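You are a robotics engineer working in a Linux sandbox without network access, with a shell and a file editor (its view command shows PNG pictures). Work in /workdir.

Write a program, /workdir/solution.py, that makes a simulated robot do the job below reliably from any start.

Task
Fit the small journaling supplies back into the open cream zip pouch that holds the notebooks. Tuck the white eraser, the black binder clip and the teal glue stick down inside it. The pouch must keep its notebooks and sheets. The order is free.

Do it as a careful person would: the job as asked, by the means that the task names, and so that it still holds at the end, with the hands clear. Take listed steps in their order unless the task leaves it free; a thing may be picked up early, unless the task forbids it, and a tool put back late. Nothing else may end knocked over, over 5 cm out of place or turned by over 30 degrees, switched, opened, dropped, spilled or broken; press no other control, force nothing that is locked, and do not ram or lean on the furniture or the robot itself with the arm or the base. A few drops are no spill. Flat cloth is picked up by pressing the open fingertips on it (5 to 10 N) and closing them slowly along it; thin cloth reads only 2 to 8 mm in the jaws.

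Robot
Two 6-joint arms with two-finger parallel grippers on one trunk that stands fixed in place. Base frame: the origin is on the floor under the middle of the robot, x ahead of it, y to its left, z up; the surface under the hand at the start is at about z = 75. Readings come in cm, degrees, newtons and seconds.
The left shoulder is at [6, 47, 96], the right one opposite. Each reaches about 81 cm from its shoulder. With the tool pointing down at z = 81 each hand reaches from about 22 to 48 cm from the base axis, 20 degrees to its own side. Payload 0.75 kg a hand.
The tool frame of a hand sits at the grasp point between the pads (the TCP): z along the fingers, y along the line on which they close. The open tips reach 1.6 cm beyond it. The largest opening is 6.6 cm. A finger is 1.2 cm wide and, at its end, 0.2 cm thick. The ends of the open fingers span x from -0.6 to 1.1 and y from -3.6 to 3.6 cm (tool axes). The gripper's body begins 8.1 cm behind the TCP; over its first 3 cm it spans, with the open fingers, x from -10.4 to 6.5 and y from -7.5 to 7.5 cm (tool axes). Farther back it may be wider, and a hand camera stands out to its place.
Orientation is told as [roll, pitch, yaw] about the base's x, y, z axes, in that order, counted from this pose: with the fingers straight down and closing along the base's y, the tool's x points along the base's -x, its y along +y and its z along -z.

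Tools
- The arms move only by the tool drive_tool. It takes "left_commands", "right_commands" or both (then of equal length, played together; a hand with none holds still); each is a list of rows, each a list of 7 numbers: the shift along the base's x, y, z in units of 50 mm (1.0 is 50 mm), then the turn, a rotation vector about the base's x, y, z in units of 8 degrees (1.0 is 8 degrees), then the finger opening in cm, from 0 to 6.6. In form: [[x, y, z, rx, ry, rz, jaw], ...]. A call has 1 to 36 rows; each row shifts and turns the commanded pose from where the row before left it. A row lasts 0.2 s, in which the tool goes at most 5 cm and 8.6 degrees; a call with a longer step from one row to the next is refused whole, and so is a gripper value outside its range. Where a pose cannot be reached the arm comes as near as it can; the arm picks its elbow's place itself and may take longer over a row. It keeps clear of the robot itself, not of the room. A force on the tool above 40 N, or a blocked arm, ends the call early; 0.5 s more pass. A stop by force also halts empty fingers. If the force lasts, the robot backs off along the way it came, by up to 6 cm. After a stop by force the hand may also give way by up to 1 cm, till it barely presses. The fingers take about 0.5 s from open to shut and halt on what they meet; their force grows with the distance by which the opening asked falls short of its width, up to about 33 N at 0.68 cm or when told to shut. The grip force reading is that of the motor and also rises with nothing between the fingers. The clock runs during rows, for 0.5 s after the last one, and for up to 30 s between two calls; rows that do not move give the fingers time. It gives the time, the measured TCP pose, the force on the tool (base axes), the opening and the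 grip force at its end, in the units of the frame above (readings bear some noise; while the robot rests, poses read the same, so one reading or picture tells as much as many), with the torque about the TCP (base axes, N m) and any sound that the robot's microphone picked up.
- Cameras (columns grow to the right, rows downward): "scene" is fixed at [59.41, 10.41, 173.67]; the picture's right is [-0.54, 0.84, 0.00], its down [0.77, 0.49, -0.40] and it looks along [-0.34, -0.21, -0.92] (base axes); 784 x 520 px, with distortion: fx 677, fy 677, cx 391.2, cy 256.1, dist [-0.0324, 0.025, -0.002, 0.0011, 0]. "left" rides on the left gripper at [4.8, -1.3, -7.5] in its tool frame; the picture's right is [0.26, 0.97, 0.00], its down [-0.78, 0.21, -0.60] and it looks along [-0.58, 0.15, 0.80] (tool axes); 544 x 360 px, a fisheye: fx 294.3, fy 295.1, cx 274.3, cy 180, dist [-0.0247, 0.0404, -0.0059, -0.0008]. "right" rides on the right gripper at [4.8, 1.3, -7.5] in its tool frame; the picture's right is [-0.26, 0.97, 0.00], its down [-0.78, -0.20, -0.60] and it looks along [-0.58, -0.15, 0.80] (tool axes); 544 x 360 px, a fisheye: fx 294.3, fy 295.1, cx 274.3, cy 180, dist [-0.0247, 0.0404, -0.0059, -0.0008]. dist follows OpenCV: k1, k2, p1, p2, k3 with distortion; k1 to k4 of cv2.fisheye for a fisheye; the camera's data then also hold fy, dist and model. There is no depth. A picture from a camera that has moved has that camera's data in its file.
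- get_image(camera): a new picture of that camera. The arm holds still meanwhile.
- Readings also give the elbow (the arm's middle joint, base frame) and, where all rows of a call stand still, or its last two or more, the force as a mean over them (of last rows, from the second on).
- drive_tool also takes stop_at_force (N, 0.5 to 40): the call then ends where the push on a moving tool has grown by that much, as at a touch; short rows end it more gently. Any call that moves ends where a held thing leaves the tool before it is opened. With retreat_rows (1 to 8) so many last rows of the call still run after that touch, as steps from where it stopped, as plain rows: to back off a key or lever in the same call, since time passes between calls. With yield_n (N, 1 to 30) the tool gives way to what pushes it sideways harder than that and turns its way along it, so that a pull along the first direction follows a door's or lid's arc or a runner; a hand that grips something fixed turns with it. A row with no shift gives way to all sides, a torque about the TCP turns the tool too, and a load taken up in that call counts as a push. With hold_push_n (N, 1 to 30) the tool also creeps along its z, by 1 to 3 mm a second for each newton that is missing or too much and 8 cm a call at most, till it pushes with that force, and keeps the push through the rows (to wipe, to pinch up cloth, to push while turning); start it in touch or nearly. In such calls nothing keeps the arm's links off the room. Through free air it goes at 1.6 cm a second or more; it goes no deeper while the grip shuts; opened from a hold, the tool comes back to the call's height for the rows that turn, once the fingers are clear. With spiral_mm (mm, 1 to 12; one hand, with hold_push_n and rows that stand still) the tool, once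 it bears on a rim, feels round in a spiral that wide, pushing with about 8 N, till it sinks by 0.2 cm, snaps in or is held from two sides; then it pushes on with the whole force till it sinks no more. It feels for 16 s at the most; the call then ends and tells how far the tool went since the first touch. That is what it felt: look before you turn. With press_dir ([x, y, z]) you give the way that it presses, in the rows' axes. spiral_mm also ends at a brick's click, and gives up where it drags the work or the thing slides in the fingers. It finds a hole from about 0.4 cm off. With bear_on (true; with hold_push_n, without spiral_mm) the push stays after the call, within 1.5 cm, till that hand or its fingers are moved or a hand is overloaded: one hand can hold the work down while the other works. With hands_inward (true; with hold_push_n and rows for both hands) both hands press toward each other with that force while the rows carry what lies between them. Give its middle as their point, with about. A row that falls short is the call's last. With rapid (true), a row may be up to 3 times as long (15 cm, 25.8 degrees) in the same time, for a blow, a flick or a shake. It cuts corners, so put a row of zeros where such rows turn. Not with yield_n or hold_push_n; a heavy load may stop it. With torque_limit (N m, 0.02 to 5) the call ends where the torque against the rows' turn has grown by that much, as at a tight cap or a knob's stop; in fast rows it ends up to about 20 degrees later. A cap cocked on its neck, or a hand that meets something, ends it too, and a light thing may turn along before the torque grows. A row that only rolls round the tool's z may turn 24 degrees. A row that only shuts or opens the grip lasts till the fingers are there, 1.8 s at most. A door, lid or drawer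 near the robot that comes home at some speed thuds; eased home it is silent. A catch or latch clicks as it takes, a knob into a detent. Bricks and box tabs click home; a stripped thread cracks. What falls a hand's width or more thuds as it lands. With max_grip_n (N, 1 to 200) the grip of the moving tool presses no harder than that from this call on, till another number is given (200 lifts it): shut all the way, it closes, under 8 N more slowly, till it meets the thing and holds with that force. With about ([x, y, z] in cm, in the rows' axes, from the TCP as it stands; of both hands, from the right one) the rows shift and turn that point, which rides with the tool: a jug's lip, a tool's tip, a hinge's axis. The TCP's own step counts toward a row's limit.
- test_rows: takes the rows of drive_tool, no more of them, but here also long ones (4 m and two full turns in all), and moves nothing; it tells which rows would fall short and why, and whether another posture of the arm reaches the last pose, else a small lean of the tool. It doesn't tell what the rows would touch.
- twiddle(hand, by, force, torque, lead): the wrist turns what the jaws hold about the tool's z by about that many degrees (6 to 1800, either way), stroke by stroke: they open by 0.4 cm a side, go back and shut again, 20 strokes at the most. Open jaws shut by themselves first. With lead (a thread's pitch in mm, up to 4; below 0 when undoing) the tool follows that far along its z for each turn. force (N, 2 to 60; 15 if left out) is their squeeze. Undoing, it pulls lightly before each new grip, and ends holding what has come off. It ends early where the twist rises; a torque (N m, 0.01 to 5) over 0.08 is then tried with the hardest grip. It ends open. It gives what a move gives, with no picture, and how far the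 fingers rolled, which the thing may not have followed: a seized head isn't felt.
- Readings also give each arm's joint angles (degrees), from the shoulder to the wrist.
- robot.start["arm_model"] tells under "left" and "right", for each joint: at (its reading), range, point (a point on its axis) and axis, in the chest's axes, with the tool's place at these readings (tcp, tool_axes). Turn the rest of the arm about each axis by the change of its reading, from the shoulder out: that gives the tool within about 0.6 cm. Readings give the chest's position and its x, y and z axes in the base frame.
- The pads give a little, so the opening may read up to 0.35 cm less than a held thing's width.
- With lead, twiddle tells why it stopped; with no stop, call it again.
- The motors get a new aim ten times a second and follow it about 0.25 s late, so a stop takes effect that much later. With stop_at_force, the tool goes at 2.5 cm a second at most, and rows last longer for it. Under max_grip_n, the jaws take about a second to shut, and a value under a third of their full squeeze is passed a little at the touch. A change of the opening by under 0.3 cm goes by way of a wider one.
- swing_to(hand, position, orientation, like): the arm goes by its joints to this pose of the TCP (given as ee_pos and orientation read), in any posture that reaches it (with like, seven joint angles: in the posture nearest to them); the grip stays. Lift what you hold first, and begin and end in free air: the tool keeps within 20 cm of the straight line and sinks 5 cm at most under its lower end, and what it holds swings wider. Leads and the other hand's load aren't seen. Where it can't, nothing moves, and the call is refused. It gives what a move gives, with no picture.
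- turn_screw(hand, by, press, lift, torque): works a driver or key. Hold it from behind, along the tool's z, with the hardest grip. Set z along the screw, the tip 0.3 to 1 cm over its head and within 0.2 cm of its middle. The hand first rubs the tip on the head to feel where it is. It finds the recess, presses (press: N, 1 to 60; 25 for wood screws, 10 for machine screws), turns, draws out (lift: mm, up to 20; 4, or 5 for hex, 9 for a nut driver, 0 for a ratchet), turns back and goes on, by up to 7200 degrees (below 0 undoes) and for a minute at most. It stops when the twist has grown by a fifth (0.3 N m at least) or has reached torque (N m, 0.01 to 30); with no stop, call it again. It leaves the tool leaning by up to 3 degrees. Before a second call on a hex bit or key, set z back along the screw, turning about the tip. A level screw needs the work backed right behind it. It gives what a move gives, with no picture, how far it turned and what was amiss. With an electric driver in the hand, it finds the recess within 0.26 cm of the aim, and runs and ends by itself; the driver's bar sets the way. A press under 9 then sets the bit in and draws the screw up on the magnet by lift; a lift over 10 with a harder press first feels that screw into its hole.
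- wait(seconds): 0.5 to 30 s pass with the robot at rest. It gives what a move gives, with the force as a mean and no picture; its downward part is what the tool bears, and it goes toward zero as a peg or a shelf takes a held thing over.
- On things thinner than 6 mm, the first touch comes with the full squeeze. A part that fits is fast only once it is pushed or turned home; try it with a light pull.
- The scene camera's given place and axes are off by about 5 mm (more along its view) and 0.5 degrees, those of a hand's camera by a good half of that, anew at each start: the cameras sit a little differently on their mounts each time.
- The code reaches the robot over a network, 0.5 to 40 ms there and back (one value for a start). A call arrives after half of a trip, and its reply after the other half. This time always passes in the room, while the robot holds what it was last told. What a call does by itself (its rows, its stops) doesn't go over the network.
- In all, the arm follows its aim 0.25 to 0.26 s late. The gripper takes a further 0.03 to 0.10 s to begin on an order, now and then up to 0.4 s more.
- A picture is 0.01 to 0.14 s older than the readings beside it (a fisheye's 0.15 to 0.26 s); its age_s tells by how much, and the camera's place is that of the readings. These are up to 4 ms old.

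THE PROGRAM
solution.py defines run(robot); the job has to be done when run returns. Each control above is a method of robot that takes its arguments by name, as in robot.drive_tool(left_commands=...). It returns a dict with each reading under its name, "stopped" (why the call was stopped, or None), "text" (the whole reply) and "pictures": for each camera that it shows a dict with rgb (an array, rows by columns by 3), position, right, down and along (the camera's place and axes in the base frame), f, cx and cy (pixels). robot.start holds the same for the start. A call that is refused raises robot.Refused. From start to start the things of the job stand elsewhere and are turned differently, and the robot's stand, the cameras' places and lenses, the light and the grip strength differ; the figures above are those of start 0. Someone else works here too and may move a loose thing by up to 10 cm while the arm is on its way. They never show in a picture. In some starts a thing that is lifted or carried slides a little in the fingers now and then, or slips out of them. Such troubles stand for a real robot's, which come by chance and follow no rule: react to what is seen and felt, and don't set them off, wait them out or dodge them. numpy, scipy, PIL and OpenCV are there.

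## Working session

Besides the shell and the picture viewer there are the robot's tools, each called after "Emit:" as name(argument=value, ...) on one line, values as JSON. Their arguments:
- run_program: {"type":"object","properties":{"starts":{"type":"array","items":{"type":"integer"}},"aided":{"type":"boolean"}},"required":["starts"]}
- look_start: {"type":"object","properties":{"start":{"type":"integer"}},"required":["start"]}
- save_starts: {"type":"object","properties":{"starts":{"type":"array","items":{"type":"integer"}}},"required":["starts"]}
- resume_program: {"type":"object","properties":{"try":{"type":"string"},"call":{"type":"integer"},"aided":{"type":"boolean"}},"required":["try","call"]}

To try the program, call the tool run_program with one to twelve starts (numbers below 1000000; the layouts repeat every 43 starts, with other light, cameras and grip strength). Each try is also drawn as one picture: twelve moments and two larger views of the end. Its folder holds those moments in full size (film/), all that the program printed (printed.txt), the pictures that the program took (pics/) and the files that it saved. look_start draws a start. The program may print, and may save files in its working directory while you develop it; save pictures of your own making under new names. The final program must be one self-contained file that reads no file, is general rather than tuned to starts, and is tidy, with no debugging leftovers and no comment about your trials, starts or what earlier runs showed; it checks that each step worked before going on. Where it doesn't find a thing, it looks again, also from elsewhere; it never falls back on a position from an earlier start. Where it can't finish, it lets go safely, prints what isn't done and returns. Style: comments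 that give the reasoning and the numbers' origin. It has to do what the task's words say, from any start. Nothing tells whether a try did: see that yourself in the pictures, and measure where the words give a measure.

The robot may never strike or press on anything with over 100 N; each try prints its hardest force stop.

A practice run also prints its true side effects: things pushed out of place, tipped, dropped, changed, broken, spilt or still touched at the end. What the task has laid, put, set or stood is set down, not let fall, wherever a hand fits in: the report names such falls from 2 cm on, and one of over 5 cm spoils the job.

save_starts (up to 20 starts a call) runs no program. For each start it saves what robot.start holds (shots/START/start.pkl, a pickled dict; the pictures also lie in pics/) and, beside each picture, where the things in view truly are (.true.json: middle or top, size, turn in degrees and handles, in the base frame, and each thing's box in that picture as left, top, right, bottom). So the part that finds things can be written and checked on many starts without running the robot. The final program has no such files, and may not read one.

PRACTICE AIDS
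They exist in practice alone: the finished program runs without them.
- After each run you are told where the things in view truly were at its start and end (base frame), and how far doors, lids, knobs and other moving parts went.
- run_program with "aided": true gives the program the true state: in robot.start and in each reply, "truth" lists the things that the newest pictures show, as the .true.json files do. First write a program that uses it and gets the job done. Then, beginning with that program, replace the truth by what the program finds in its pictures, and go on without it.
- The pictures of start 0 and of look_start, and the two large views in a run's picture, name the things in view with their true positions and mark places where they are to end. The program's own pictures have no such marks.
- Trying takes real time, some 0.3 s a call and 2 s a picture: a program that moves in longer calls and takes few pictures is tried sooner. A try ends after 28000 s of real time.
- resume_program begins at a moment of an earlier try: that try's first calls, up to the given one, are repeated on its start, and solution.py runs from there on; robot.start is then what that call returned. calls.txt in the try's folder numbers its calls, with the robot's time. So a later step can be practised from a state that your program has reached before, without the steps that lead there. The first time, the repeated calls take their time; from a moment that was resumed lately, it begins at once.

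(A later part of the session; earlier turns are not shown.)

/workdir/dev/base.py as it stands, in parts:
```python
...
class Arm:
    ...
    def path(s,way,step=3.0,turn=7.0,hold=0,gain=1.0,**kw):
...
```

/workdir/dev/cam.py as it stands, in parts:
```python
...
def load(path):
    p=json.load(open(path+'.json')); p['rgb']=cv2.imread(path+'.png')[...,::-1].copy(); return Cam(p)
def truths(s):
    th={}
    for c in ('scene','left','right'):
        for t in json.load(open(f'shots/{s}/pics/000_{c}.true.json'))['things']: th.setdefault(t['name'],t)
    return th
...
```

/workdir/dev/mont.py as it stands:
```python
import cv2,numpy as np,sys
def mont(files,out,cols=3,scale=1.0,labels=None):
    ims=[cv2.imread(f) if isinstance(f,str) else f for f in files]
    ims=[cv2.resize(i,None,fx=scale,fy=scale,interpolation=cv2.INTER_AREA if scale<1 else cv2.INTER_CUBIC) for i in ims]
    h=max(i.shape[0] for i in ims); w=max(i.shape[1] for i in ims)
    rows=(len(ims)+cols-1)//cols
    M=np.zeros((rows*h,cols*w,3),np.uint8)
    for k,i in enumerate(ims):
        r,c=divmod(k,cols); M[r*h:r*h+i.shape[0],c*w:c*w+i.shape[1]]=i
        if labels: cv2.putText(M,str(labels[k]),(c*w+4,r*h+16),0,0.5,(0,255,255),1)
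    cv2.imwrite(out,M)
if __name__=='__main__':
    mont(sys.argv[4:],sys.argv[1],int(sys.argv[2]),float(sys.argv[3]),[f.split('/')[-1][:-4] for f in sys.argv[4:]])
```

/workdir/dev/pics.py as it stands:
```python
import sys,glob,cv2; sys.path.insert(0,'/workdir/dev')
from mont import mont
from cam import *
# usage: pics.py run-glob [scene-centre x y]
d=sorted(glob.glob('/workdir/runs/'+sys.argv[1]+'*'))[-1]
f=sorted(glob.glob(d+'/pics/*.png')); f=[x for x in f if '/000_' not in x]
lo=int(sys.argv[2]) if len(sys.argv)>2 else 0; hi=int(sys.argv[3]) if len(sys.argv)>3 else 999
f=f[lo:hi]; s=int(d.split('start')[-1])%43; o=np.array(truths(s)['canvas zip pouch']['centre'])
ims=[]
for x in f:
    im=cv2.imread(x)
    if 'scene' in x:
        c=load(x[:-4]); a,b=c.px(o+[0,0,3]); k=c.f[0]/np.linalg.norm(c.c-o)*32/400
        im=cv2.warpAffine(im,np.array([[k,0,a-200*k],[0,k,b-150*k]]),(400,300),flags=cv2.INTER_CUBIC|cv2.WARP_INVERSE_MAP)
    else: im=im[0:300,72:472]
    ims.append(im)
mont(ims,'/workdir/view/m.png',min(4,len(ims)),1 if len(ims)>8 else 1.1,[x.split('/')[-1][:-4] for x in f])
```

Emit:
run_program(starts=[7,31,22,42], aided=true)

```text
start 7: the program crashed; ended at 19 s after 12 calls; force stops 0; side effects: none; picture: runs/012_start7/film.png
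truly, at the start (base frame, cm): glue stick middle [29.7, 17.6, 79.8], turned 120.0 degrees; canvas zip pouch middle [62.1, -0.5, 80.8]; eraser middle [39.2, 2.4, 75.6], turned -164.0 degrees; binder clip middle [29.6, -21.2, 75.8], turned 25.0 degrees; pen middle [51.0, -27.1, 76.0], turned -142.0 degrees; pink sticker book cover middle [54.4, -23.4, 75.5], turned to -0.0 degrees (shut 0.0, open 180.0); pink sticker book middle [54.3, -23.3, 75.2], turned -45.0 degrees; mesh pen pouch middle [53.2, -28.5, 76.5]; brush pen middle [53.7, -27.7, 76.1], turned 43.0 degrees; sticker sheet middle [61.3, -3.0, 80.7], its own corners [[55.5, -2.3, 75.1], [67.0, -3.9, 75.1], [67.1, -3.5, 86.2], [55.6, -2.0, 86.2]], 10% lying open; sticker sheet middle [61.3, -2.8, 80.5], its own corners [[55.2, -2.1, 75.1], [67.3, -3.7, 75.1], [67.4, -3.5, 85.9], [55.3, -1.9, 85.9]], 10% lying open; highlighter middle [55.9, -28.7, 76.5], turned 43.0 degrees; grey notebook middle [62.0, -2.0, 80.2], turned 83.0 degrees; grey notebook cover middle [62.2, -1.2, 80.3], turned to -0.0 degrees (shut 0.0, open 180.0); yellow notebook middle [62.7, -0.6, 80.8], turned 82.0 degrees; white memo book cover middle [63.0, 1.7, 80.4], turned to -0.0 degrees (shut 0.0, open 180.0)
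truly, at the end (base frame, cm): glue stick middle [29.7, 17.6, 79.8], turned 120.0 degrees; canvas zip pouch middle [62.1, -0.5, 80.8]; eraser middle [39.5, 4.0, 75.6], turned -171.0 degrees; binder clip middle [29.6, -21.2, 75.8], turned 25.0 degrees; zip pull middle [70.9, -2.8, 87.7], turned to -5.5 degrees (shut 0.0, open 25.0); pouch zip slider middle [71.3, -1.5, 87.5], turned 168.0 degrees; key ring middle [70.6, -4.2, 86.8], turned to -3.5 degrees (shut 0.0, open 120.0); yellow notebook cover middle [62.8, 0.1, 80.7], turned to 0.0 degrees (shut 0.0, open 180.0); yellow notebook middle [62.7, -0.6, 80.8], turned 82.0 degrees; grey notebook cover middle [62.2, -1.2, 80.3], turned to -0.0 degrees (shut 0.0, open 180.0); grey notebook middle [62.0, -2.0, 80.2], turned 83.0 degrees; white memo book middle [62.9, 1.0, 80.3], turned -90.0 degrees; white memo book cover middle [63.0, 1.7, 80.4], turned to -0.0 degrees (shut 0.0, open 180.0); black sticker album cover middle [62.9, 2.2, 80.0], turned to -0.0 degrees (shut 0.0, open 180.0); black sticker album middle [62.9, 1.9, 79.9], turned -97.0 degrees; lobster clasp middle [70.7, -5.3, 84.7], turned to -1.4 degrees (shut 0.0, open 110.0)
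truly, parts that move: pink sticker book cover turns from 0 (shut) to 180 (open) degrees: -0 at the start, -0 to -0 on the way, -0 at the end; grey notebook cover turns from 0 (shut) to 180 (open) degrees: -0 at the start, -0 to -0 on the way, -0 at the end; white memo book cover turns from 0 (shut) to 180 (open) degrees: -0 at the start, -0 to -0 on the way, -0 at the end; yellow notebook cover turns from 0 (shut) to 180 (open) degrees: 0 at the start, 0 to 0 on the way, 0 at the end; black sticker album cover turns from 0 (shut) to 180 (open) degrees: -0 at the start, -0 to -0 on the way, -0 at the end; zip pull turns from 0 (shut) to 25 (open) degrees: -5.5 at the start, -5.5 to -5.5 on the way, -5.5 at the end; lobster clasp turns from 0 (shut) to 110 (open) degrees: -1.4 at the start, -1.4 to -1.4 on the way, -1.4 at the end; key ring turns from 0 (shut) to 120 (open) degrees: -3.5 at the start, -3.5 to -3.5 on the way, -3.5 at the end
A
[0.51, 0.49]
 right t 5.9 p [36.42, 1.72, 77.74] o [0.5, -40.3, 15.4] F [-6.6, -16.5, 11.0] gap 4.0 0.6 stop None
 right t 7.2 p [36.31, 1.5, 76.94] o [-0.2, -39.8, 15.9] F [-2.3, -8.0, 3.9] gap 0.0 24.8 stop None
{'name': 'eraser', 'centre': [39.5, 4.0, 75.6], 'size': [6.2, 2.2, 1.2], 'yaw': -171.0, 'tilt': 0, 'foot_top_z': [75.0, 76.2]}
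[0.24, 0.11]
 eraser u-23.00 v1.45 z75.6 t0 [75.0, 76.2] | canvas u0.00 v0.00 z80.8 t 87.8 | yellow u0.61 v-0.02 z80.8 t90 [75.1, 86.5] | white  u0.59 v1.59 z80.3 t90 [75.1, 85.5] | grey n u0.10 v-1.50 z80.2 t91 [75.1, 85.4] |
{'name': 'eraser', 'centre': [39.5, 4.0, 75.6], 'size': [6.2, 2.2, 1.2], 'yaw': -171.0, 'tilt': 0, 'foot_top_z': [75.0, 76.2]} [ 35.  47.  52.  44.  34. 126.]
[19.48977921 -4.18216382 23.98983101]
Traceback (most recent call last):
  File "solution.py", line 137, in run
    put(-3,1.5,86,tries=2); put(-3,3.8,85.9,**k); put(-3,3.8,83.5,**k); put(-3,3.6,80.5,**k)
    ~~~^^^^^^^^^^^^^^^^^^^
  File "solution.py", line 134, in put
    print((u,v,foot),A.goto(W(u,v,foot)+off,R,**kw),'F',A.last['right_contact_force']); r=robot.get_image(camera='right'); brief(r,N); robot.get_image(camera='scene')
                     ~~~~~~^^^^^^^^^^^^^^^^^^^^^^^^
  File "solution.py", line 59, in goto
    s.path([(p,R)],hold=1,**kw); e=np.linalg.norm(s.p-p); a=np.linalg.norm(rv(s.R@R.T)); errs.append(float(round(e,2)))
    ~~~~~~^^^^^^^^^^^^^^^^^^^^^
  File "solution.py", line 46, in path
    pk=a+d*k/n; qk,ok=K.ik(pk,rm(w*k/n)@Ra,q); assert ok,('unreachable',pk)
                                                      ^^
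AssertionError: ('unreachable', array([64.09654585, -0.54902967, 99.88745775]))

start 31: the program ran to its end; ended at 29 s after 31 calls; force stops 0; side effects: none; picture: runs/012_start31/film.png
truly, at the start (base frame, cm): glue stick middle [45.3, 9.8, 79.8], turned 69.0 degrees; canvas zip pouch middle [57.1, -5.5, 80.8]; eraser middle [43.3, -8.3, 75.6], turned -151.0 degrees; binder clip middle [34.3, -27.1, 75.8], turned 114.0 degrees; pen middle [46.0, -32.1, 76.0], turned -142.0 degrees; white memo book cover middle [58.0, -3.3, 80.4], turned to -0.0 degrees (shut 0.0, open 180.0); black sticker album cover middle [57.9, -2.8, 80.0], turned to -0.0 degrees (shut 0.0, open 180.0); sticker sheet middle [56.3, -8.0, 80.7], its own corners [[50.5, -7.3, 75.1], [62.0, -8.9, 75.1], [62.1, -8.5, 86.2], [50.6, -7.0, 86.2]], 10% lying open; white memo book middle [57.9, -4.0, 80.3], turned -90.0 degrees; black sticker album middle [57.9, -3.1, 79.9], turned -97.0 degrees; sticker sheet middle [56.3, -7.8, 80.5], its own corners [[50.2, -7.1, 75.1], [62.3, -8.7, 75.1], [62.4, -8.5, 85.9], [50.3, -6.9, 85.9]], 10% lying open; yellow notebook cover middle [57.8, -4.9, 80.7], turned to 0.0 degrees (shut 0.0, open 180.0); grey notebook cover middle [57.1, -6.2, 80.3], turned to -0.0 degrees (shut 0.0, open 180.0); yellow notebook middle [57.7, -5.6, 80.8], turned 82.0 degrees; kraft card middle [56.6, -8.2, 80.7], its own corners [[52.2, -7.8, 75.1], [61.1, -8.9, 75.1], [61.1, -8.5, 86.3], [52.2, -7.4, 86.3]], 12% lying open; grey notebook middle [57.0, -7.0, 80.2], turned 83.0 degrees
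truly, at the end (base frame, cm): glue stick middle [45.3, 9.8, 79.8], turned 69.0 degrees; canvas zip pouch middle [57.1, -5.5, 80.8]; eraser middle [49.4, -4.5, 78.2], turned 158.0 degrees; binder clip middle [34.3, -27.1, 75.8], turned 114.0 degrees; sticker sheet middle [56.3, -8.0, 80.7], its own corners [[50.5, -7.4, 75.1], [62.0, -8.9, 75.1], [62.1, -8.5, 86.2], [50.6, -7.0, 86.2]], 9% lying open; sticker sheet middle [56.3, -7.8, 80.5], its own corners [[50.2, -7.1, 75.1], [62.3, -8.7, 75.1], [62.4, -8.5, 85.9], [50.3, -7.0, 85.9]], 9% lying open; kraft card middle [56.6, -8.2, 80.7], its own corners [[52.2, -7.8, 75.1], [61.1, -8.9, 75.1], [61.1, -8.5, 86.3], [52.2, -7.4, 86.3]], 12% lying open; grey notebook middle [57.2, -7.1, 80.2], turned 83.0 degrees; grey notebook cover middle [57.3, -6.2, 80.3], turned to -0.0 degrees (shut 0.0, open 180.0); yellow notebook middle [57.7, -5.6, 80.8], turned 82.0 degrees; yellow notebook cover middle [57.8, -4.9, 80.7], turned to 0.0 degrees (shut 0.0, open 180.0); white memo book middle [57.9, -4.0, 80.3], turned -96.0 degrees; white memo book cover middle [57.9, -3.4, 80.4], turned to -0.0 degrees (shut 0.0, open 180.0); black sticker album middle [57.9, -3.1, 79.9], turned -98.0 degrees; black sticker album cover middle [57.9, -2.8, 80.0], turned to -0.0 degrees (shut 0.0, open 180.0); key ring middle [65.6, -9.2, 86.7], turned to -2.0 degrees (shut 0.0, open 120.0)
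truly, parts that move: white memo book cover turns from 0 (shut) to 180 (open) degrees: -0 at the start, -0 to -0 on the way, -0 at the end; black sticker album cover turns from 0 (shut) to 180 (open) degrees: -0 at the start, -0 to -0 on the way, -0 at the end; yellow notebook cover turns from 0 (shut) to 180 (open) degrees: 0 at the start, 0 to 0 on the way, 0 at the end; grey notebook cover turns from 0 (shut) to 180 (open) degrees: -0 at the start, -0 to -0 on the way, -0 at the end; pink sticker book cover turns from 0 (shut) to 180 (open) degrees: -0 at the start, -0 to -0 on the way, -0 at the end; key ring turns from 0 (shut) to 120 (open) degrees: -3.4 at the start, -3.4 to -0.8 on the way, -2 at the end; zip pull turns from 0 (shut) to 25 (open) degrees: -5.5 at the start, -5.5 to -5.3 on the way, -5.3 at the end
 2.2, 1.2], 'yaw': -151.0, 'tilt': 0, 'foot_top_z': [75.0, 76.2]}
[0.36, 0.28]
 eraser u-4.34 v0.73 z93.5 t89 [90.4, 96.6] | canvas u0.00 v0.00 z80.8 t 87.8 | yellow u0.61 v-0.02 z80.8 t90 [75.1, 86.5] | white  u0.59 v1.59 z80.3 t90 [75.1, 85.5] | grey n u0.10 v-1.50 z80.2 t91 [75.1, 85.4] |
{'name': 'eraser', 'centre': [52.9, -4.2, 93.5], 'size': [6.2, 2.2, 1.2], 'yaw': 71.0, 'tilt': 89, 'foot_top_z': [90.4, 96.6]} [ 40.  26.  86.  17.  19. 159.]
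[-1.22 -1.43  6.28]
(-5.5, 0, 86.8) [0.6, 0.49] F [-14.1, -8.1, 1.2]
 eraser u-5.37 v0.19 z90.3 t89 [87.2, 93.4] | canvas u0.00 v0.00 z80.8 t 87.8 | yellow u0.61 v-0.02 z80.8 t90 [75.1, 86.5] | white  u0.59 v1.59 z80.3 t90 [75.1, 85.5] | black  u0.47 v2.49 z79.9 t89 [75.1, 84.7] | grey n u0.10 v-1.50 z80.2 t91 [75.1, 85.4] |
(-8.6, 0, 86.7) [0.36] F [13.7, 9.9, -4.1]
 eraser u-8.77 v-0.07 z90.1 t90 [87.0, 93.2] | canvas u0.00 v0.00 z80.8 t 87.8 | yellow u0.61 v-0.02 z80.8 t90 [75.1, 86.5] | white  u0.59 v1.59 z80.3 t90 [75.1, 85.5] | black  u0.47 v2.49 z79.9 t89 [75.1, 84.7] | grey n u0.10 v-1.50 z80.2 t91 [75.1, 85.4] |
(-8.4, 0, 83) [0.37] F [1.4, 0.1, 4.3]
 eraser u-8.57 v-0.04 z85.8 t89 [82.7, 88.9] | canvas u0.00 v0.00 z80.8 t 87.8 | yellow u0.61 v-0.02 z80.8 t90 [75.1, 86.5] | white  u0.59 v1.59 z80.3 t89 [75.1, 85.5] | black  u0.47 v2.49 z79.9 t89 [75.1, 84.7] | grey n u0.10 v-1.50 z80.2 t91 [75.1, 85.4] |
(-8, -2, 82.5) [0.54] F [10.2, 10.0, -8.7]
 eraser u-8.29 v-1.42 z86.3 t90 [83.2, 89.4] | canvas u0.03 v-0.20 z80.8 t 87.9 | yellow u0.61 v-0.02 z80.8 t90 [75.1, 86.5] | white  u0.61 v1.49 z80.3 t89 [75.1, 85.5] | black  u0.49 v2.39 z79.9 t88 [75.1, 84.7] | grey n u0.21 v-1.59 z80.2 t90 [75.1, 85.4] |
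(-8, -2, 81) [0.35] F [-0.2, 0.7, 2.3]
 eraser u-8.16 v-1.60 z84.2 t91 [81.1, 87.4] | canvas u-0.07 v-0.21 z80.6 t 87.8 | yellow u0.61 v-0.02 z80.8 t90 [75.1, 86.5] | white  u0.51 v1.48 z80.3 t89 [75.1, 85.5] | black  u0.49 v2.39 z79.9 t88 [75.1, 84.7] | grey n u0.31 v-1.57 z80.2 t90 [75.1, 85.4] |
 eraser u-7.76 v-0.03 z78.2 t90 [75.1, 81.3] | canvas u0.00 v0.00 z80.8 t 87.8 | yellow u0.61 v-0.02 z80.8 t90 [75.1, 86.5] | white  u0.59 v1.59 z80.3 t90 [75.1, 85.5] | black  u0.47 v2.49 z79.9 t89 [75.1, 84.7] | grey n u0.31 v-1.57 z80.2 t91 [75.1, 85.4] |
 eraser u-7.76 v-0.03 z78.2 t90 [75.1, 81.3] | canvas u0.00 v0.00 z80.8 t 87.8 | yellow u0.61 v-0.02 z80.8 t90 [75.1, 86.5] | white  u0.59 v1.59 z80.3 t90 [75.1, 85.5] | black  u0.47 v2.49 z79.9 t89 [75.1, 84.7] | grey n u0.31 v-1.57 z80.2 t91 [75.1, 85.4] |

start 22: the program ran to its end; ended at 31 s after 28 calls; force stops 0; side effects: none; picture: runs/012_start22/film.png
truly, at the start (base frame, cm): glue stick middle [26.8, 17.7, 79.8], turned -149.0 degrees; canvas zip pouch middle [57.1, -5.5, 80.8]; eraser middle [38.0, -8.5, 75.6], turned -121.0 degrees; binder clip middle [27.7, 5.2, 75.8], turned 131.0 degrees; sticker sheet middle [56.3, -8.0, 80.7], its own corners [[50.5, -7.3, 75.1], [62.0, -8.9, 75.1], [62.1, -8.5, 86.2], [50.6, -7.0, 86.2]], 10% lying open; sticker sheet middle [56.3, -7.8, 80.5], its own corners [[50.2, -7.1, 75.1], [62.3, -8.7, 75.1], [62.4, -8.5, 85.9], [50.3, -6.9, 85.9]], 10% lying open; kraft card middle [56.6, -8.2, 80.7], its own corners [[52.2, -7.8, 75.1], [61.1, -8.9, 75.1], [61.1, -8.5, 86.3], [52.2, -7.4, 86.3]], 12% lying open; grey notebook middle [57.0, -7.0, 80.2], turned 83.0 degrees; grey notebook cover middle [57.1, -6.2, 80.3], turned to -0.0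 degrees (shut 0.0, open 180.0); yellow notebook middle [57.7, -5.6, 80.8], turned 82.0 degrees; yellow notebook cover middle [57.8, -4.9, 80.7], turned to 0.0 degrees (shut 0.0, open 180.0); pen middle [46.0, -32.1, 76.0], turned -142.0 degrees; pink sticker book cover middle [49.4, -28.4, 75.5], turned to -0.0 degrees (shut 0.0, open 180.0); white memo book middle [57.9, -4.0, 80.3], turned -90.0 degrees; pink sticker book middle [49.3, -28.3, 75.2], turned -45.0 degrees; white memo book cover middle [58.0, -3.3, 80.4], turned to -0.0 degrees (shut 0.0, open 180.0)
truly, at the end (base frame, cm): glue stick middle [26.8, 17.7, 79.8], turned -149.0 degrees; canvas zip pouch middle [57.1, -5.5, 80.8]; eraser middle [47.6, -0.2, 75.6], turned -111.0 degrees; binder clip middle [27.7, 5.2, 75.8], turned 131.0 degrees; zip pull middle [65.9, -7.8, 87.7], turned to -5.5 degrees (shut 0.0, open 25.0); key ring middle [65.6, -9.2, 86.8], turned to -3.5 degrees (shut 0.0, open 120.0); pouch zip slider middle [66.3, -6.5, 87.5], turned 168.0 degrees; lobster clasp middle [65.7, -10.3, 84.7], turned to -1.4 degrees (shut 0.0, open 110.0); kraft card middle [56.6, -8.2, 80.7], its own corners [[52.2, -7.8, 75.1], [61.1, -8.9, 75.1], [61.1, -8.5, 86.3], [52.2, -7.4, 86.3]], 12% lying open; sticker sheet middle [56.3, -8.0, 80.7], its own corners [[50.5, -7.3, 75.1], [62.0, -8.9, 75.1], [62.1, -8.5, 86.2], [50.6, -7.0, 86.2]], 10% lying open; sticker sheet middle [56.3, -7.8, 80.5], its own corners [[50.2, -7.1, 75.1], [62.3, -8.7, 75.1], [62.4, -8.5, 85.9], [50.3, -6.9, 85.9]], 10% lying open; grey notebook middle [57.0, -7.0, 80.2], turned 83.0 degrees; yellow notebook middle [57.7, -5.6, 80.8], turned 82.0 degrees; grey notebook cover middle [57.1, -6.2, 80.3], turned to -0.0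 degrees (shut 0.0, open 180.0); yellow notebook cover middle [57.8, -4.9, 80.7], turned to 0.0 degrees (shut 0.0, open 180.0); white memo book middle [57.9, -4.0, 80.3], turned -90.0 degrees
truly, parts that move: grey notebook cover turns from 0 (shut) to 180 (open) degrees: -0 at the start, -0 to -0 on the way, -0 at the end; yellow notebook cover turns from 0 (shut) to 180 (open) degrees: 0 at the start, 0 to 0 on the way, 0 at the end; pink sticker book cover turns from 0 (shut) to 180 (open) degrees: -0 at the start, -0 to -0 on the way, -0 at the end; white memo book cover turns from 0 (shut) to 180 (open) degrees: -0 at the start, -0 to -0 on the way, -0 at the end; zip pull turns from 0 (shut) to 25 (open) degrees: -5.5 at the start, -5.5 to -5.5 on the way, -5.5 at the end; key ring turns from 0 (shut) to 120 (open) degrees: -3.5 at the start, -3.5 to -3.5 on the way, -3.5 at the end; lobster clasp turns from 0 (shut) to 110 (open) degrees: -1.4 at the start, -1.4 to -1.4 on the way, -1.4 at the end; swivel eye turns from 0 (shut) to 175 (open) degrees: 3.2 at the start, 3.2 to 3.2 on the way, 3.2 at the end
C
[0.11]
 right t 8.1 p [36.35, -11.19, 77.28] o [0.0, -39.7, 58.8] F [-8.1, -9.7, 9.4] gap 3.99 0.0 stop None
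 right t 9.0 p [36.5, -11.12, 77.31] o [0.2, -40.2, 58.7] F [-7.4, -9.2, 6.6] gap 0.0 24.5 stop None
{'name': 'eraser', 'centre': [47.6, -0.2, 75.6], 'size': [6.2, 2.2, 1.2], 'yaw': -111.0, 'tilt': 0, 'foot_top_z': [75.0, 76.2]}
[0.41, 0.13]
 eraser u-10.12 v3.99 z75.6 t0 [75.0, 76.2] | canvas u0.00 v0.00 z80.8 t 87.8 | yellow u0.61 v-0.02 z80.8 t90 [75.1, 86.5] | white  u0.59 v1.59 z80.3 t90 [75.1, 85.5] | grey n u0.10 v-1.50 z80.2 t91 [75.1, 85.4] |
{'name': 'eraser', 'centre': [47.6, -0.2, 75.6], 'size': [6.2, 2.2, 1.2], 'yaw': -111.0, 'tilt': 0, 'foot_top_z': [75.0, 76.2]} [ 30.  30.  82.  60.  35. 102.]
[ 6.15594955 -7.63934364 23.92820356]
(-3, -1.5, 85.8) [0.45, 0.36] F [30.4, 10.3, 8.3]
 eraser u-10.12 v3.99 z75.6 t0 [75.0, 76.2] | canvas u0.00 v0.00 z80.8 t 87.8 | yellow u0.61 v-0.02 z80.8 t90 [75.1, 86.5] | white  u0.59 v1.59 z80.3 t90 [75.1, 85.5] | grey n u0.10 v-1.50 z80.2 t91 [75.1, 85.4] |
(-3, 0.4, 85.7) [0.31] F [-26.3, -11.8, -8.4]
 eraser u-10.12 v3.99 z75.6 t0 [75.0, 76.2] | canvas u0.00 v0.00 z80.8 t 87.8 | yellow u0.61 v-0.02 z80.8 t90 [75.1, 86.5] | white  u0.59 v1.59 z80.3 t90 [75.1, 85.5] | grey n u0.10 v-1.50 z80.2 t91 [75.1, 85.4] |
(-3, 0.4, 83.5) [0.08] F [30.9, 11.2, 5.6]
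 eraser u-10.12 v3.99 z75.6 t0 [75.0, 76.2] | canvas u0.00 v0.00 z80.8 t 87.8 | yellow u0.61 v-0.02 z80.8 t90 [75.1, 86.5] | white  u0.59 v1.59 z80.3 t90 [75.1, 85.5] | grey n u0.10 v-1.50 z80.2 t91 [75.1, 85.4] |
(-3, 0, 81) [0.36] F [28.6, 10.7, 4.3]
 eraser u-10.12 v3.99 z75.6 t0 [75.0, 76.2] | canvas u0.00 v0.00 z80.8 t 87.8 | yellow u0.61 v-0.02 z80.8 t90 [75.1, 86.5] | white  u0.59 v1.59 z80.3 t90 [75.1, 85.5] | grey n u0.10 v-1.50 z80.2 t91 [75.1, 85.4] |
 eraser u-10.12 v3.99 z75.6 t0 [75.0, 76.2] | canvas u0.00 v0.00 z80.8 t 87.8 | yellow u0.61 v-0.02 z80.8 t90 [75.1, 86.5] | white  u0.59 v1.59 z80.3 t90 [75.1, 85.5] | grey n u0.10 v-1.50 z80.2 t91 [75.1, 85.4] |
 eraser u-10.12 v3.99 z75.6 t0 [75.0, 76.2] | canvas u0.00 v0.00 z80.8 t 87.8 | yellow u0.61 v-0.02 z80.8 t90 [75.1, 86.5] | white  u0.59 v1.59 z80.3 t90 [75.1, 85.5] | grey n u0.10 v-1.50 z80.2 t91 [75.1, 85.4] |

start 42: the program ran to its end; ended at 31 s after 29 calls; force stops 0; side effects: grey notebook was pushed out of place; yellow notebook was pushed out of place; memo book was pushed out of place; sticker album was pushed out of place; pouch was pushed out of place; sticker sheet was pushed out of place; picture: runs/012_start42/film.png
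truly, at the start (base frame, cm): glue stick middle [42.7, 21.6, 79.8], turned -51.0 degrees; canvas zip pouch middle [57.1, -5.5, 80.8]; eraser middle [30.9, -5.4, 75.6], turned 53.0 degrees; binder clip middle [20.7, -11.7, 75.8], turned 127.0 degrees; sticker sheet middle [56.3, -7.9, 80.7], its own corners [[50.5, -7.3, 75.1], [62.0, -8.9, 75.1], [62.1, -8.5, 86.2], [50.6, -7.0, 86.2]], 10% lying open; sticker sheet middle [56.3, -7.8, 80.5], its own corners [[50.2, -7.1, 75.1], [62.3, -8.7, 75.1], [62.4, -8.5, 85.9], [50.3, -6.9, 85.9]], 10% lying open; kraft card middle [56.6, -8.2, 80.7], its own corners [[52.2, -7.8, 75.1], [61.1, -8.9, 75.1], [61.1, -8.5, 86.3], [52.2, -7.4, 86.3]], 12% lying open; grey notebook middle [57.0, -7.0, 80.2], turned 83.0 degrees; grey notebook cover middle [57.2, -6.2, 80.3], turned to -0.0 degrees (shut 0.0, open 180.0); yellow notebook middle [57.7, -5.6, 80.8], turned 82.0 degrees; yellow notebook cover middle [57.8, -4.9, 80.7], turned to 0.0 degrees (shut 0.0, open 180.0); white memo book middle [57.9, -3.9, 80.3], turned -90.0 degrees; pen middle [46.0, -32.1, 76.0], turned -142.0 degrees; white memo book cover middle [58.0, -3.3, 80.4], turned to -0.0 degrees (shut 0.0, open 180.0); pink sticker book cover middle [49.4, -28.4, 75.5], turned to -0.0 degrees (shut 0.0, open 180.0); pink sticker book middle [49.3, -28.3, 75.2], turned -45.0 degrees
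truly, at the end (base frame, cm): glue stick middle [42.7, 21.6, 79.8], turned -51.0 degrees; canvas zip pouch middle [57.4, 0.7, 77.8]; eraser middle [51.6, 7.8, 75.7], turned -4.0 degrees; binder clip middle [20.7, -11.7, 75.8], turned 127.0 degrees; key ring middle [66.7, 6.1, 78.7], turned to 14.0 degrees (shut 0.0, open 120.0); lobster clasp middle [67.8, 4.4, 77.8], turned to 38.1 degrees (shut 0.0, open 110.0); zip pull middle [66.3, 7.5, 78.1], turned to 25.0 degrees (shut 0.0, open 25.0); acrylic charm middle [69.9, -2.7, 75.7], turned to 2.7 degrees (shut 0.0, open 120.0); jump ring middle [69.9, 1.6, 76.1], turned to -81.9 degrees (shut 0.0, open 110.0); chain link middle [69.8, 2.7, 76.3], turned to -9.7 degrees (shut 0.0, open 110.0); pink sticker book cover middle [49.4, -28.4, 75.5], turned to -0.0 degrees (shut 0.0, open 180.0); pink sticker book middle [49.3, -28.3, 75.2], turned -45.0 degrees; paper scrap middle [64.9, 9.6, 75.0], its own corners [[64.2, 10.0, 75.0], [65.3, 8.8, 75.0], [65.6, 9.2, 75.0], [64.6, 10.4, 75.0]], 100% lying open; pen middle [46.0, -32.1, 76.0], turned -142.0 degrees; brush pen middle [48.7, -32.7, 76.1], turned 43.0 degrees; highlighter middle [50.9, -33.7, 76.5], turned 43.0 degrees
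truly, parts that move: grey notebook cover turns from 0 (shut) to 180 (open) degrees: -0 at the start, -0 to -0 on the way, -0 at the end; yellow notebook cover turns from 0 (shut) to 180 (open) degrees: 0 at the start, 0 to 0.2 on the way, -0 at the end; white memo book cover turns from 0 (shut) to 180 (open) degrees: -0 at the start, -0 to -0 on the way, -0 at the end; pink sticker book cover turns from 0 (shut) to 180 (open) degrees: -0 at the start, -0 to -0 on the way, -0 at the end; black sticker album cover turns from 0 (shut) to 180 (open) degrees: -0 at the start, -0 to 7.5 on the way, -0 at the end; zip pull turns from 0 (shut) to 25 (open) degrees: -5.5 at the start, -5.5 to 25 on the way, 25 at the end; key ring turns from 0 (shut) to 120 (open) degrees: -3.5 at the start, -15.1 to 14.1 on the way, 14 at the end; lobster clasp turns from 0 (shut) to 110 (open) degrees: 37.7 at the start, 37.7 to 38.1 on the way, 38.1 at the end
D
[0.16, 0.14]
 right t 8.1 p [32.4, -4.05, 77.38] o [-0.2, -40.1, 49.2] F [-5.8, -9.3, 7.8] gap 4.0 0.0 stop None
 right t 9.0 p [32.47, -3.95, 77.4] o [-0.2, -40.5, 49.3] F [-3.1, -5.4, 8.3] gap 2.08 33.2 stop None
{'name': 'eraser', 'centre': [34.1, -1.2, 75.6], 'size': [6.2, 2.2, 1.2], 'yaw': 53.0, 'tilt': 2, 'foot_top_z': [75.0, 76.3]}
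[0.32, 0.22]
 eraser u-3.64 v1.53 z93.1 t94 [89.9, 96.3] | canvas u0.00 v0.00 z80.8 t 87.8 | yellow u0.61 v-0.02 z80.8 t90 [75.1, 86.5] | white  u0.58 v1.69 z80.3 t90 [75.1, 85.5] | grey n u0.10 v-1.50 z80.2 t91 [75.1, 85.4] |
{'name': 'eraser', 'centre': [53.7, -3.5, 93.1], 'size': [6.2, 2.2, 1.2], 'yaw': 28.0, 'tilt': 94, 'foot_top_z': [89.9, 96.3]} [ 34.  31.  80.  57.  33. 107.]
[-1.00405045 -1.77934364  6.57820356]
(-4.5, 1.3, 86) [0.35, 0.11] F [-16.4, -8.5, 1.4]
 eraser u-4.56 v0.90 z89.1 t94 [85.9, 92.3] | canvas u0.00 v0.00 z80.8 t 87.8 | yellow u0.61 v-0.02 z80.8 t90 [75.1, 86.5] | white  u0.59 v1.59 z80.3 t90 [75.1, 85.5] | grey n u0.10 v-1.50 z80.2 t91 [75.1, 85.4] |
(-5, 3.7, 85.9) [0.15] F [-14.2, -12.6, 2.3]
 eraser u-5.08 v3.25 z88.8 t94 [85.6, 92.0] | canvas u0.07 v0.21 z80.8 t 87.8 | yellow u0.61 v-0.02 z80.8 t90 [75.1, 86.5] | white  u0.59 v1.59 z80.3 t89 [75.1, 85.5] | black  u0.47 v2.49 z79.9 t89 [75.1, 84.7] | grey n u0.10 v-1.50 z80.2 t90 [75.1, 85.4] |
(-5, 3.7, 83.5) [1.21] F [3.9, 1.4, 10.3]
 eraser u-5.23 v3.64 z87.7 t95 [84.5, 90.9] | canvas u0.07 v0.21 z80.8 t 87.9 | yellow u0.61 v-0.02 z80.8 t90 [75.1, 86.5] | white  u0.59 v1.59 z80.3 t90 [75.1, 85.5] | black  u0.55 v2.70 z79.9 t91 [75.0, 84.7] | grey n u0.10 v-1.50 z80.2 t90 [75.1, 85.4] |
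(-5, 3.5, 80.5) [0.79] F [1.5, 4.1, 6.4]
 eraser u-5.15 v5.26 z84.3 t147 [82.1, 86.6] | canvas u0.26 v1.85 z79.7 t 86.8 | yellow u0.92 v1.43 z79.9 t129 [75.1, 84.7] | white  u0.72 v2.92 z79.5 t129 [75.1, 83.9] | black  u0.89 v3.85 z78.9 t130 [75.1, 82.7] | grey n u0.76 v-0.40 z79.9 t129 [75.4, 84.5] |
 eraser u-7.22 v12.45 z75.7 t4 [75.0, 76.4] | canvas u-0.53 v6.18 z77.8 t 81.4 | yellow u-0.11 v6.04 z77.6 t180 [77.1, 78.1] | white  u0.12 v5.87 z76.2 t180 [75.6, 76.8] | black  u0.39 v6.11 z75.4 t180 [75.2, 75.5] | grey n u-0.54 v6.28 z79.0 t180 [78.2, 79.8] |
 eraser u-7.22 v12.45 z75.7 t4 [75.0, 76.4] | canvas u-0.53 v6.18 z77.8 t 81.4 |
```

```bash
cd /workdir; python dev/pics.py 012_start42; cp view/m.png view/m1.png; python dev/pics.py 012_start31; cp view/m.png view/m2.png; head -c 1500 runs/012_start31/printed.txt
```

```text
B
[0.1]
 right t 6.1 p [40.69, -9.85, 77.34] o [-0.1, -40.0, 28.8] F [-5.9, -7.1, 7.4] gap 4.0 0.1 stop None
 right t 7.0 p [40.74, -9.82, 77.34] o [-0.2, -40.2, 29.0] F [-4.9, -6.6, 6.9] gap 2.09 24.8 stop None
{'name': 'eraser', 'centre': [43.8, -8.7, 75.6], 'size': [6.2, 2.2, 1.2], 'yaw': -151.0, 'tilt': 0, 'foot_top_z': [75.0, 76.2]}
[0.36, 0.28]
 eraser u-4.34 v0.73 z93.5 t89 [90.4, 96.6] | canvas u0.00 v0.00 z80.8 t 87.8 | yellow u0.61 v-0.02 z80.8 t90 [75.1, 86.5] | white  u0.59 v1.59 z80.3 t90 [75.1, 85.5] | grey n u0.10 v-1.50 z80.2 t91 [75.1, 85.4] |
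{'name': 'eraser', 'centre': [52.9, -4.2, 93.5], 'size': [6.2, 2.2, 1.2], 'yaw': 71.0, 'tilt': 89, 'foot_top_z': [90.4, 96.6]} [ 40.  26.  86.  17.  19. 159.]
[-1.22 -1.43  6.28]
(-5.5, 0, 86.8) [0.6, 0.49] F [-14.1, -8.1, 1.2]
 eraser u-5.37 v0.19 z90.3 t89 [87.2, 93.4] | canvas u0.00 v0.00 z80.8 t 87.8 | yellow u0.61 v-0.02 z80.8 t90 [75.1, 86.5] | white  u0.59 v1.59 z80.3 t90 [75.1, 85.5] | black  u0.47 v2.49 z79.9 t89 [75.1, 84.7] | grey n u0.10 v-1.50 z80.2 t91 [75.1, 85.4] |
(-8.6, 0, 86.7) [0.36] F [13.7, 9.9, -4.1]
 eraser u-8.77 v-0.07 z90.1 t90 [87.0, 93.2] | canvas u0.00 v0.00 z80.8 t 87.8 | yellow u0.61 v-0.02 z80.8 t90 [75.1, 86.5] | white  u0.59 v1.59 z80.3 t90 [75.1, 85.5] | black  u0.47 v2.49 z79.9 t89 [75.1, 84.7] | grey n u0.10 v-1.50 z80.2 t91 [75.1, 85.4] |
(-8.4, 0, 83) [0.37] F [1.4, 0.1, 4.3]
 eraser u-8.57 v-0.04 z85.8 t89 [82.7, 88.9] | canvas u0.00 v0.00 z80.8 t 87.8 | yellow u0.61 v-0.02 z80.8
```

View /workdir/view/m1.png

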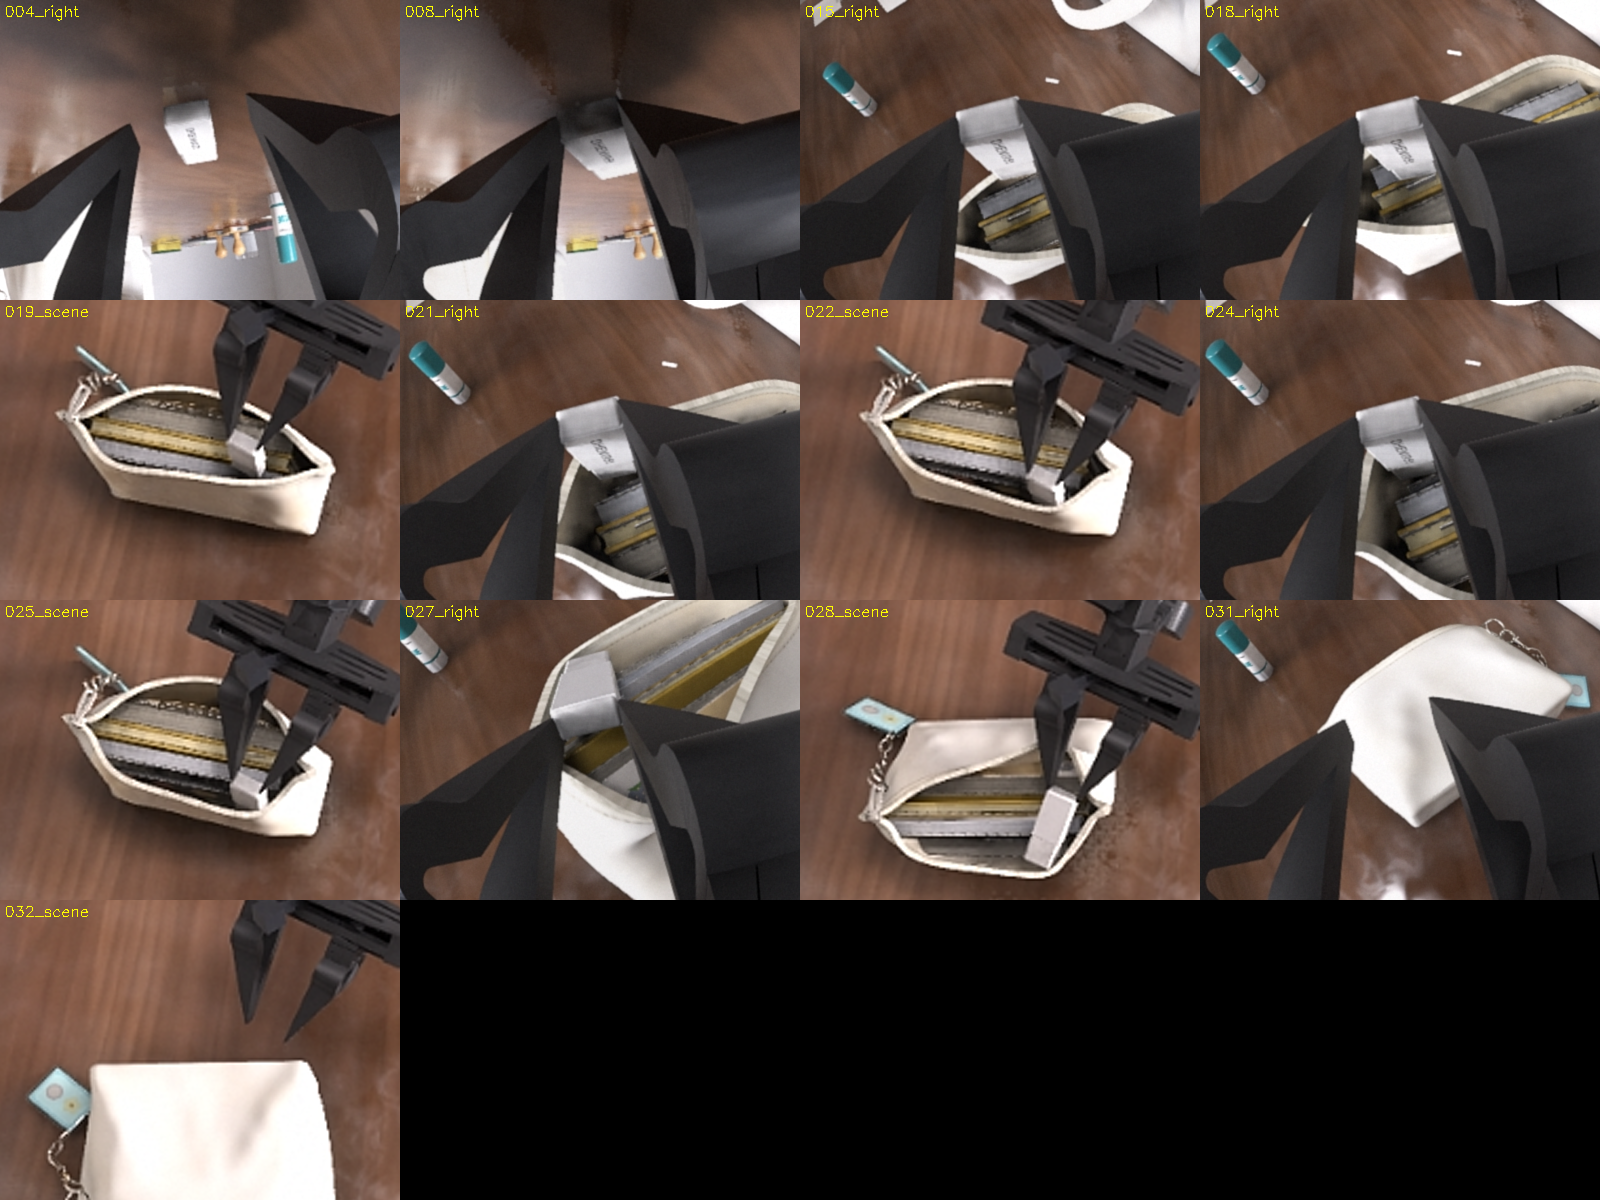

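View /workdir/view/m2.png

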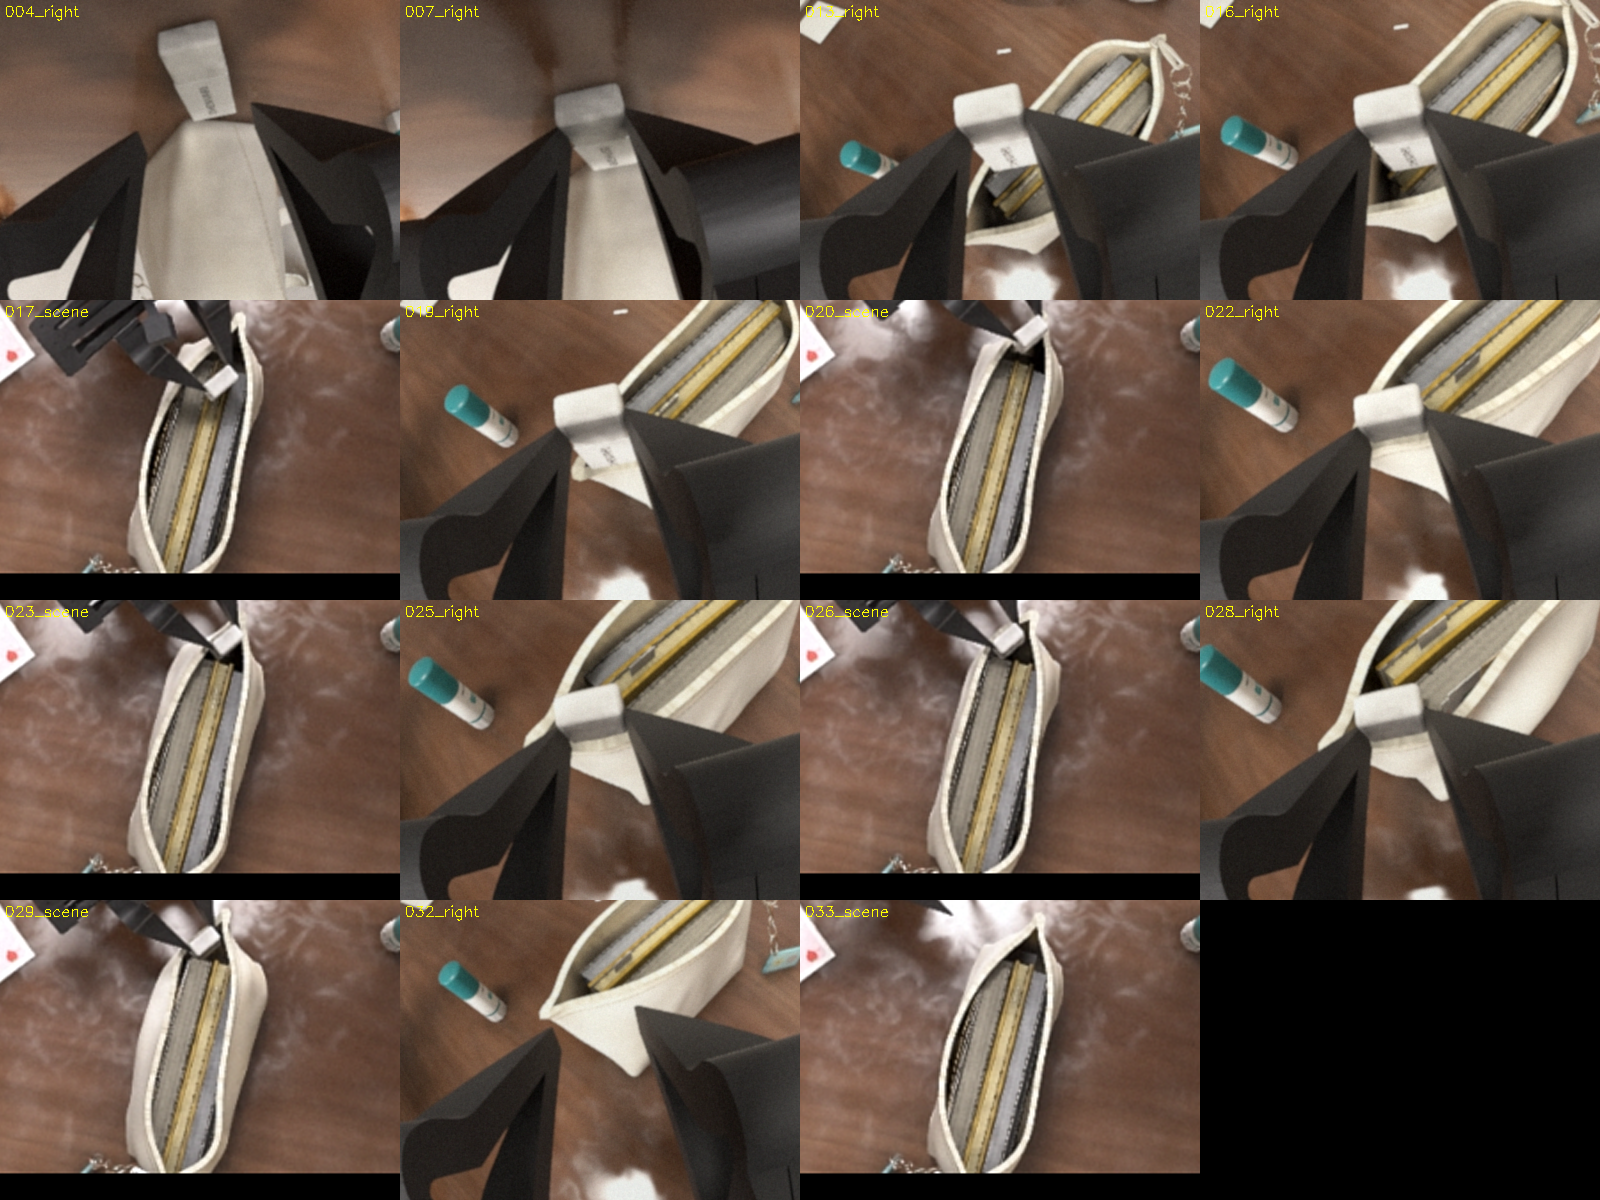

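```bash
cd /workdir; python - <<'E'
import sys; sys.path.insert(0,'dev')
from cam import *; from mont import mont
L=[]
for s in range(60):
    c=load(f'shots/{s}/pics/000_scene'); L.append(((c.c[2]-75)/c.f[0],s))
L.sort(reverse=True); print([(round(a,2),s) for a,s in L])
mont([f'shots/{s}/pics/000_scene.png' for a,s in L[:4]]+[f'shots/{s}/pics/000_scene.png' for s in (41,26)],'view/m.png',2,1,[s for a,s in L[:4]]+[41,26])
seen={}
for s in range(43):
    for n,t in truths(s).items():
        z=t.get('top_z',t.get('foot_top_z',[0,t['centre'][2]])[1])
        seen.setdefault(n,[]).append((s,t['centre'][:2],z))
for n,v in seen.items():
    a=[x for x in v if x[0] in (7,2,8,11)][:1]; b=[x for x in v if x[0] in (26,41)]
    print(n,len(v),max(x[2] for x in v),a,b)
E
```

```text
[(np.float64(0.27), 40), (np.float64(0.26), 41), (np.float64(0.26), 34), (np.float64(0.25), 57), (np.float64(0.25), 1), (np.float64(0.23), 7), (np.float64(0.23), 51), (np.float64(0.23), 33), (np.float64(0.22), 19), (np.float64(0.22), 30), (np.float64(0.22), 45), (np.float64(0.22), 21), (np.float64(0.22), 5), (np.float64(0.21), 11), (np.float64(0.21), 48), (np.float64(0.21), 55), (np.float64(0.21), 56), (np.float64(0.21), 14), (np.float64(0.2), 2), (np.float64(0.2), 54), (np.float64(0.2), 18), (np.float64(0.2), 52), (np.float64(0.2), 17), (np.float64(0.2), 44), (np.float64(0.2), 46), (np.float64(0.2), 36), (np.float64(0.2), 35), (np.float64(0.2), 26), (np.float64(0.19), 12), (np.float64(0.19), 20), (np.float64(0.19), 47), (np.float64(0.19), 29), (np.float64(0.18), 32), (np.float64(0.18), 3), (np.float64(0.18), 38), (np.float64(0.17), 37), (np.float64(0.17), 42), (np.float64(0.17), 25), (np.float64(0.17), 28), (np.float64(0.17), 27), (np.float64(0.16), 24), (np.float64(0.16), 8), (np.float64(0.16), 13),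 (np.float64(0.16), 10), (np.float64(0.16), 4), (np.float64(0.16), 15), (np.float64(0.15), 22), (np.float64(0.15), 49), (np.float64(0.15), 31), (np.float64(0.15), 23), (np.float64(0.15), 6), (np.float64(0.15), 50), (np.float64(0.15), 59), (np.float64(0.15), 9), (np.float64(0.15), 43), (np.float64(0.15), 0), (np.float64(0.15), 16), (np.float64(0.14), 58), (np.float64(0.14), 39), (np.float64(0.14), 53)]
glue stick 43 84.7 [(2, [36.6, 18.6], 84.7)] [(26, [36.1, 26.6], 84.7), (41, [24.1, 27.8], 84.7)]
canvas zip pouch 43 87.8 [(2, [62.1, -0.5], 87.8)] [(26, [58.4, 29.4], 87.8), (41, [40.8, 47.1], 87.8)]
eraser 43 76.2 [(2, [22.7, 17.5], 76.2)] [(26, [32.5, 1.8], 76.2), (41, [23.9, 10.9], 76.2)]
binder clip 43 76.7 [(2, [30.1, -13.0], 76.7)] [(26, [57.2, -16.8], 76.7), (41, [53.0, 0.1], 76.7)]
sticker sheet 34 86.2 [(2, [61.3, -2.9], 86.2)] [(41, [41.9, 44.8], 86.2)]
kraft card 33 86.3 [(2, [61.6, -3.2], 86.3)] [(41, [42.3, 44.9], 86.3)]
grey notebook 34 85.4 [(2, [62.0, -2.0], 85.4)] [(41, [41.8, 46.0], 85.4)]
grey notebook cover 32 80.3 [(2, [62.2, -1.2], 80.3)] [(41, [41.2, 46.7], 80.3)]
yellow notebook cover 27 80.7 [(2, [62.8, 0.1], 80.7)] [(41, [40.8, 48.0], 80.7)]
yellow notebook 28 86.5 [(2, [62.7, -0.6], 86.5)] [(41, [41.3, 47.5], 86.5)]
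white memo book 20 85.5 [(2, [62.9, 1.1], 85.5)] [(41, [40.2, 48.7], 85.5)]
white memo book cover 23 80.4 [(2, [63.0, 1.7], 80.4)] [(41, [39.8, 49.2], 80.4)]
black sticker album cover 13 80.0 [(2, [62.9, 2.2], 80.0)] [(41, [39.4, 49.6], 80.0)]
black sticker album 12 84.7 [(2, [62.9, 2.0], 84.7)] [(41, [39.6, 49.4], 84.7)]
zip pull 3 87.7 [] [(41, [48.6, 51.6], 87.7)]
pen 36 76.8 [(2, [51.0, -27.1], 76.8)] []
index card 1 75.0 [] []
chipboard card 1 75.2 [] []
sketch pad 1 75.9 [] []
rubber stamp 1 82.8 [] []
ink pad 1 76.6 [] []
mesh pen pouch 17 77.8 [(7, [53.2, -28.5], 77.8)] []
brush pen 17 76.7 [(7, [53.7, -27.7], 76.7)] []
highlighter 10 77.3 [(7, [55.9, -28.7], 77.3)] []
pink sticker book cover 26 75.5 [(7, [54.4, -23.4], 75.5)] []
pink sticker book 26 75.4 [(7, [54.3, -23.3], 75.4)] []
pouch zip slider 1 87.8 [] []
page flag dispenser 4 75.5 [] []
correction tape 1 76.5 [] []
```

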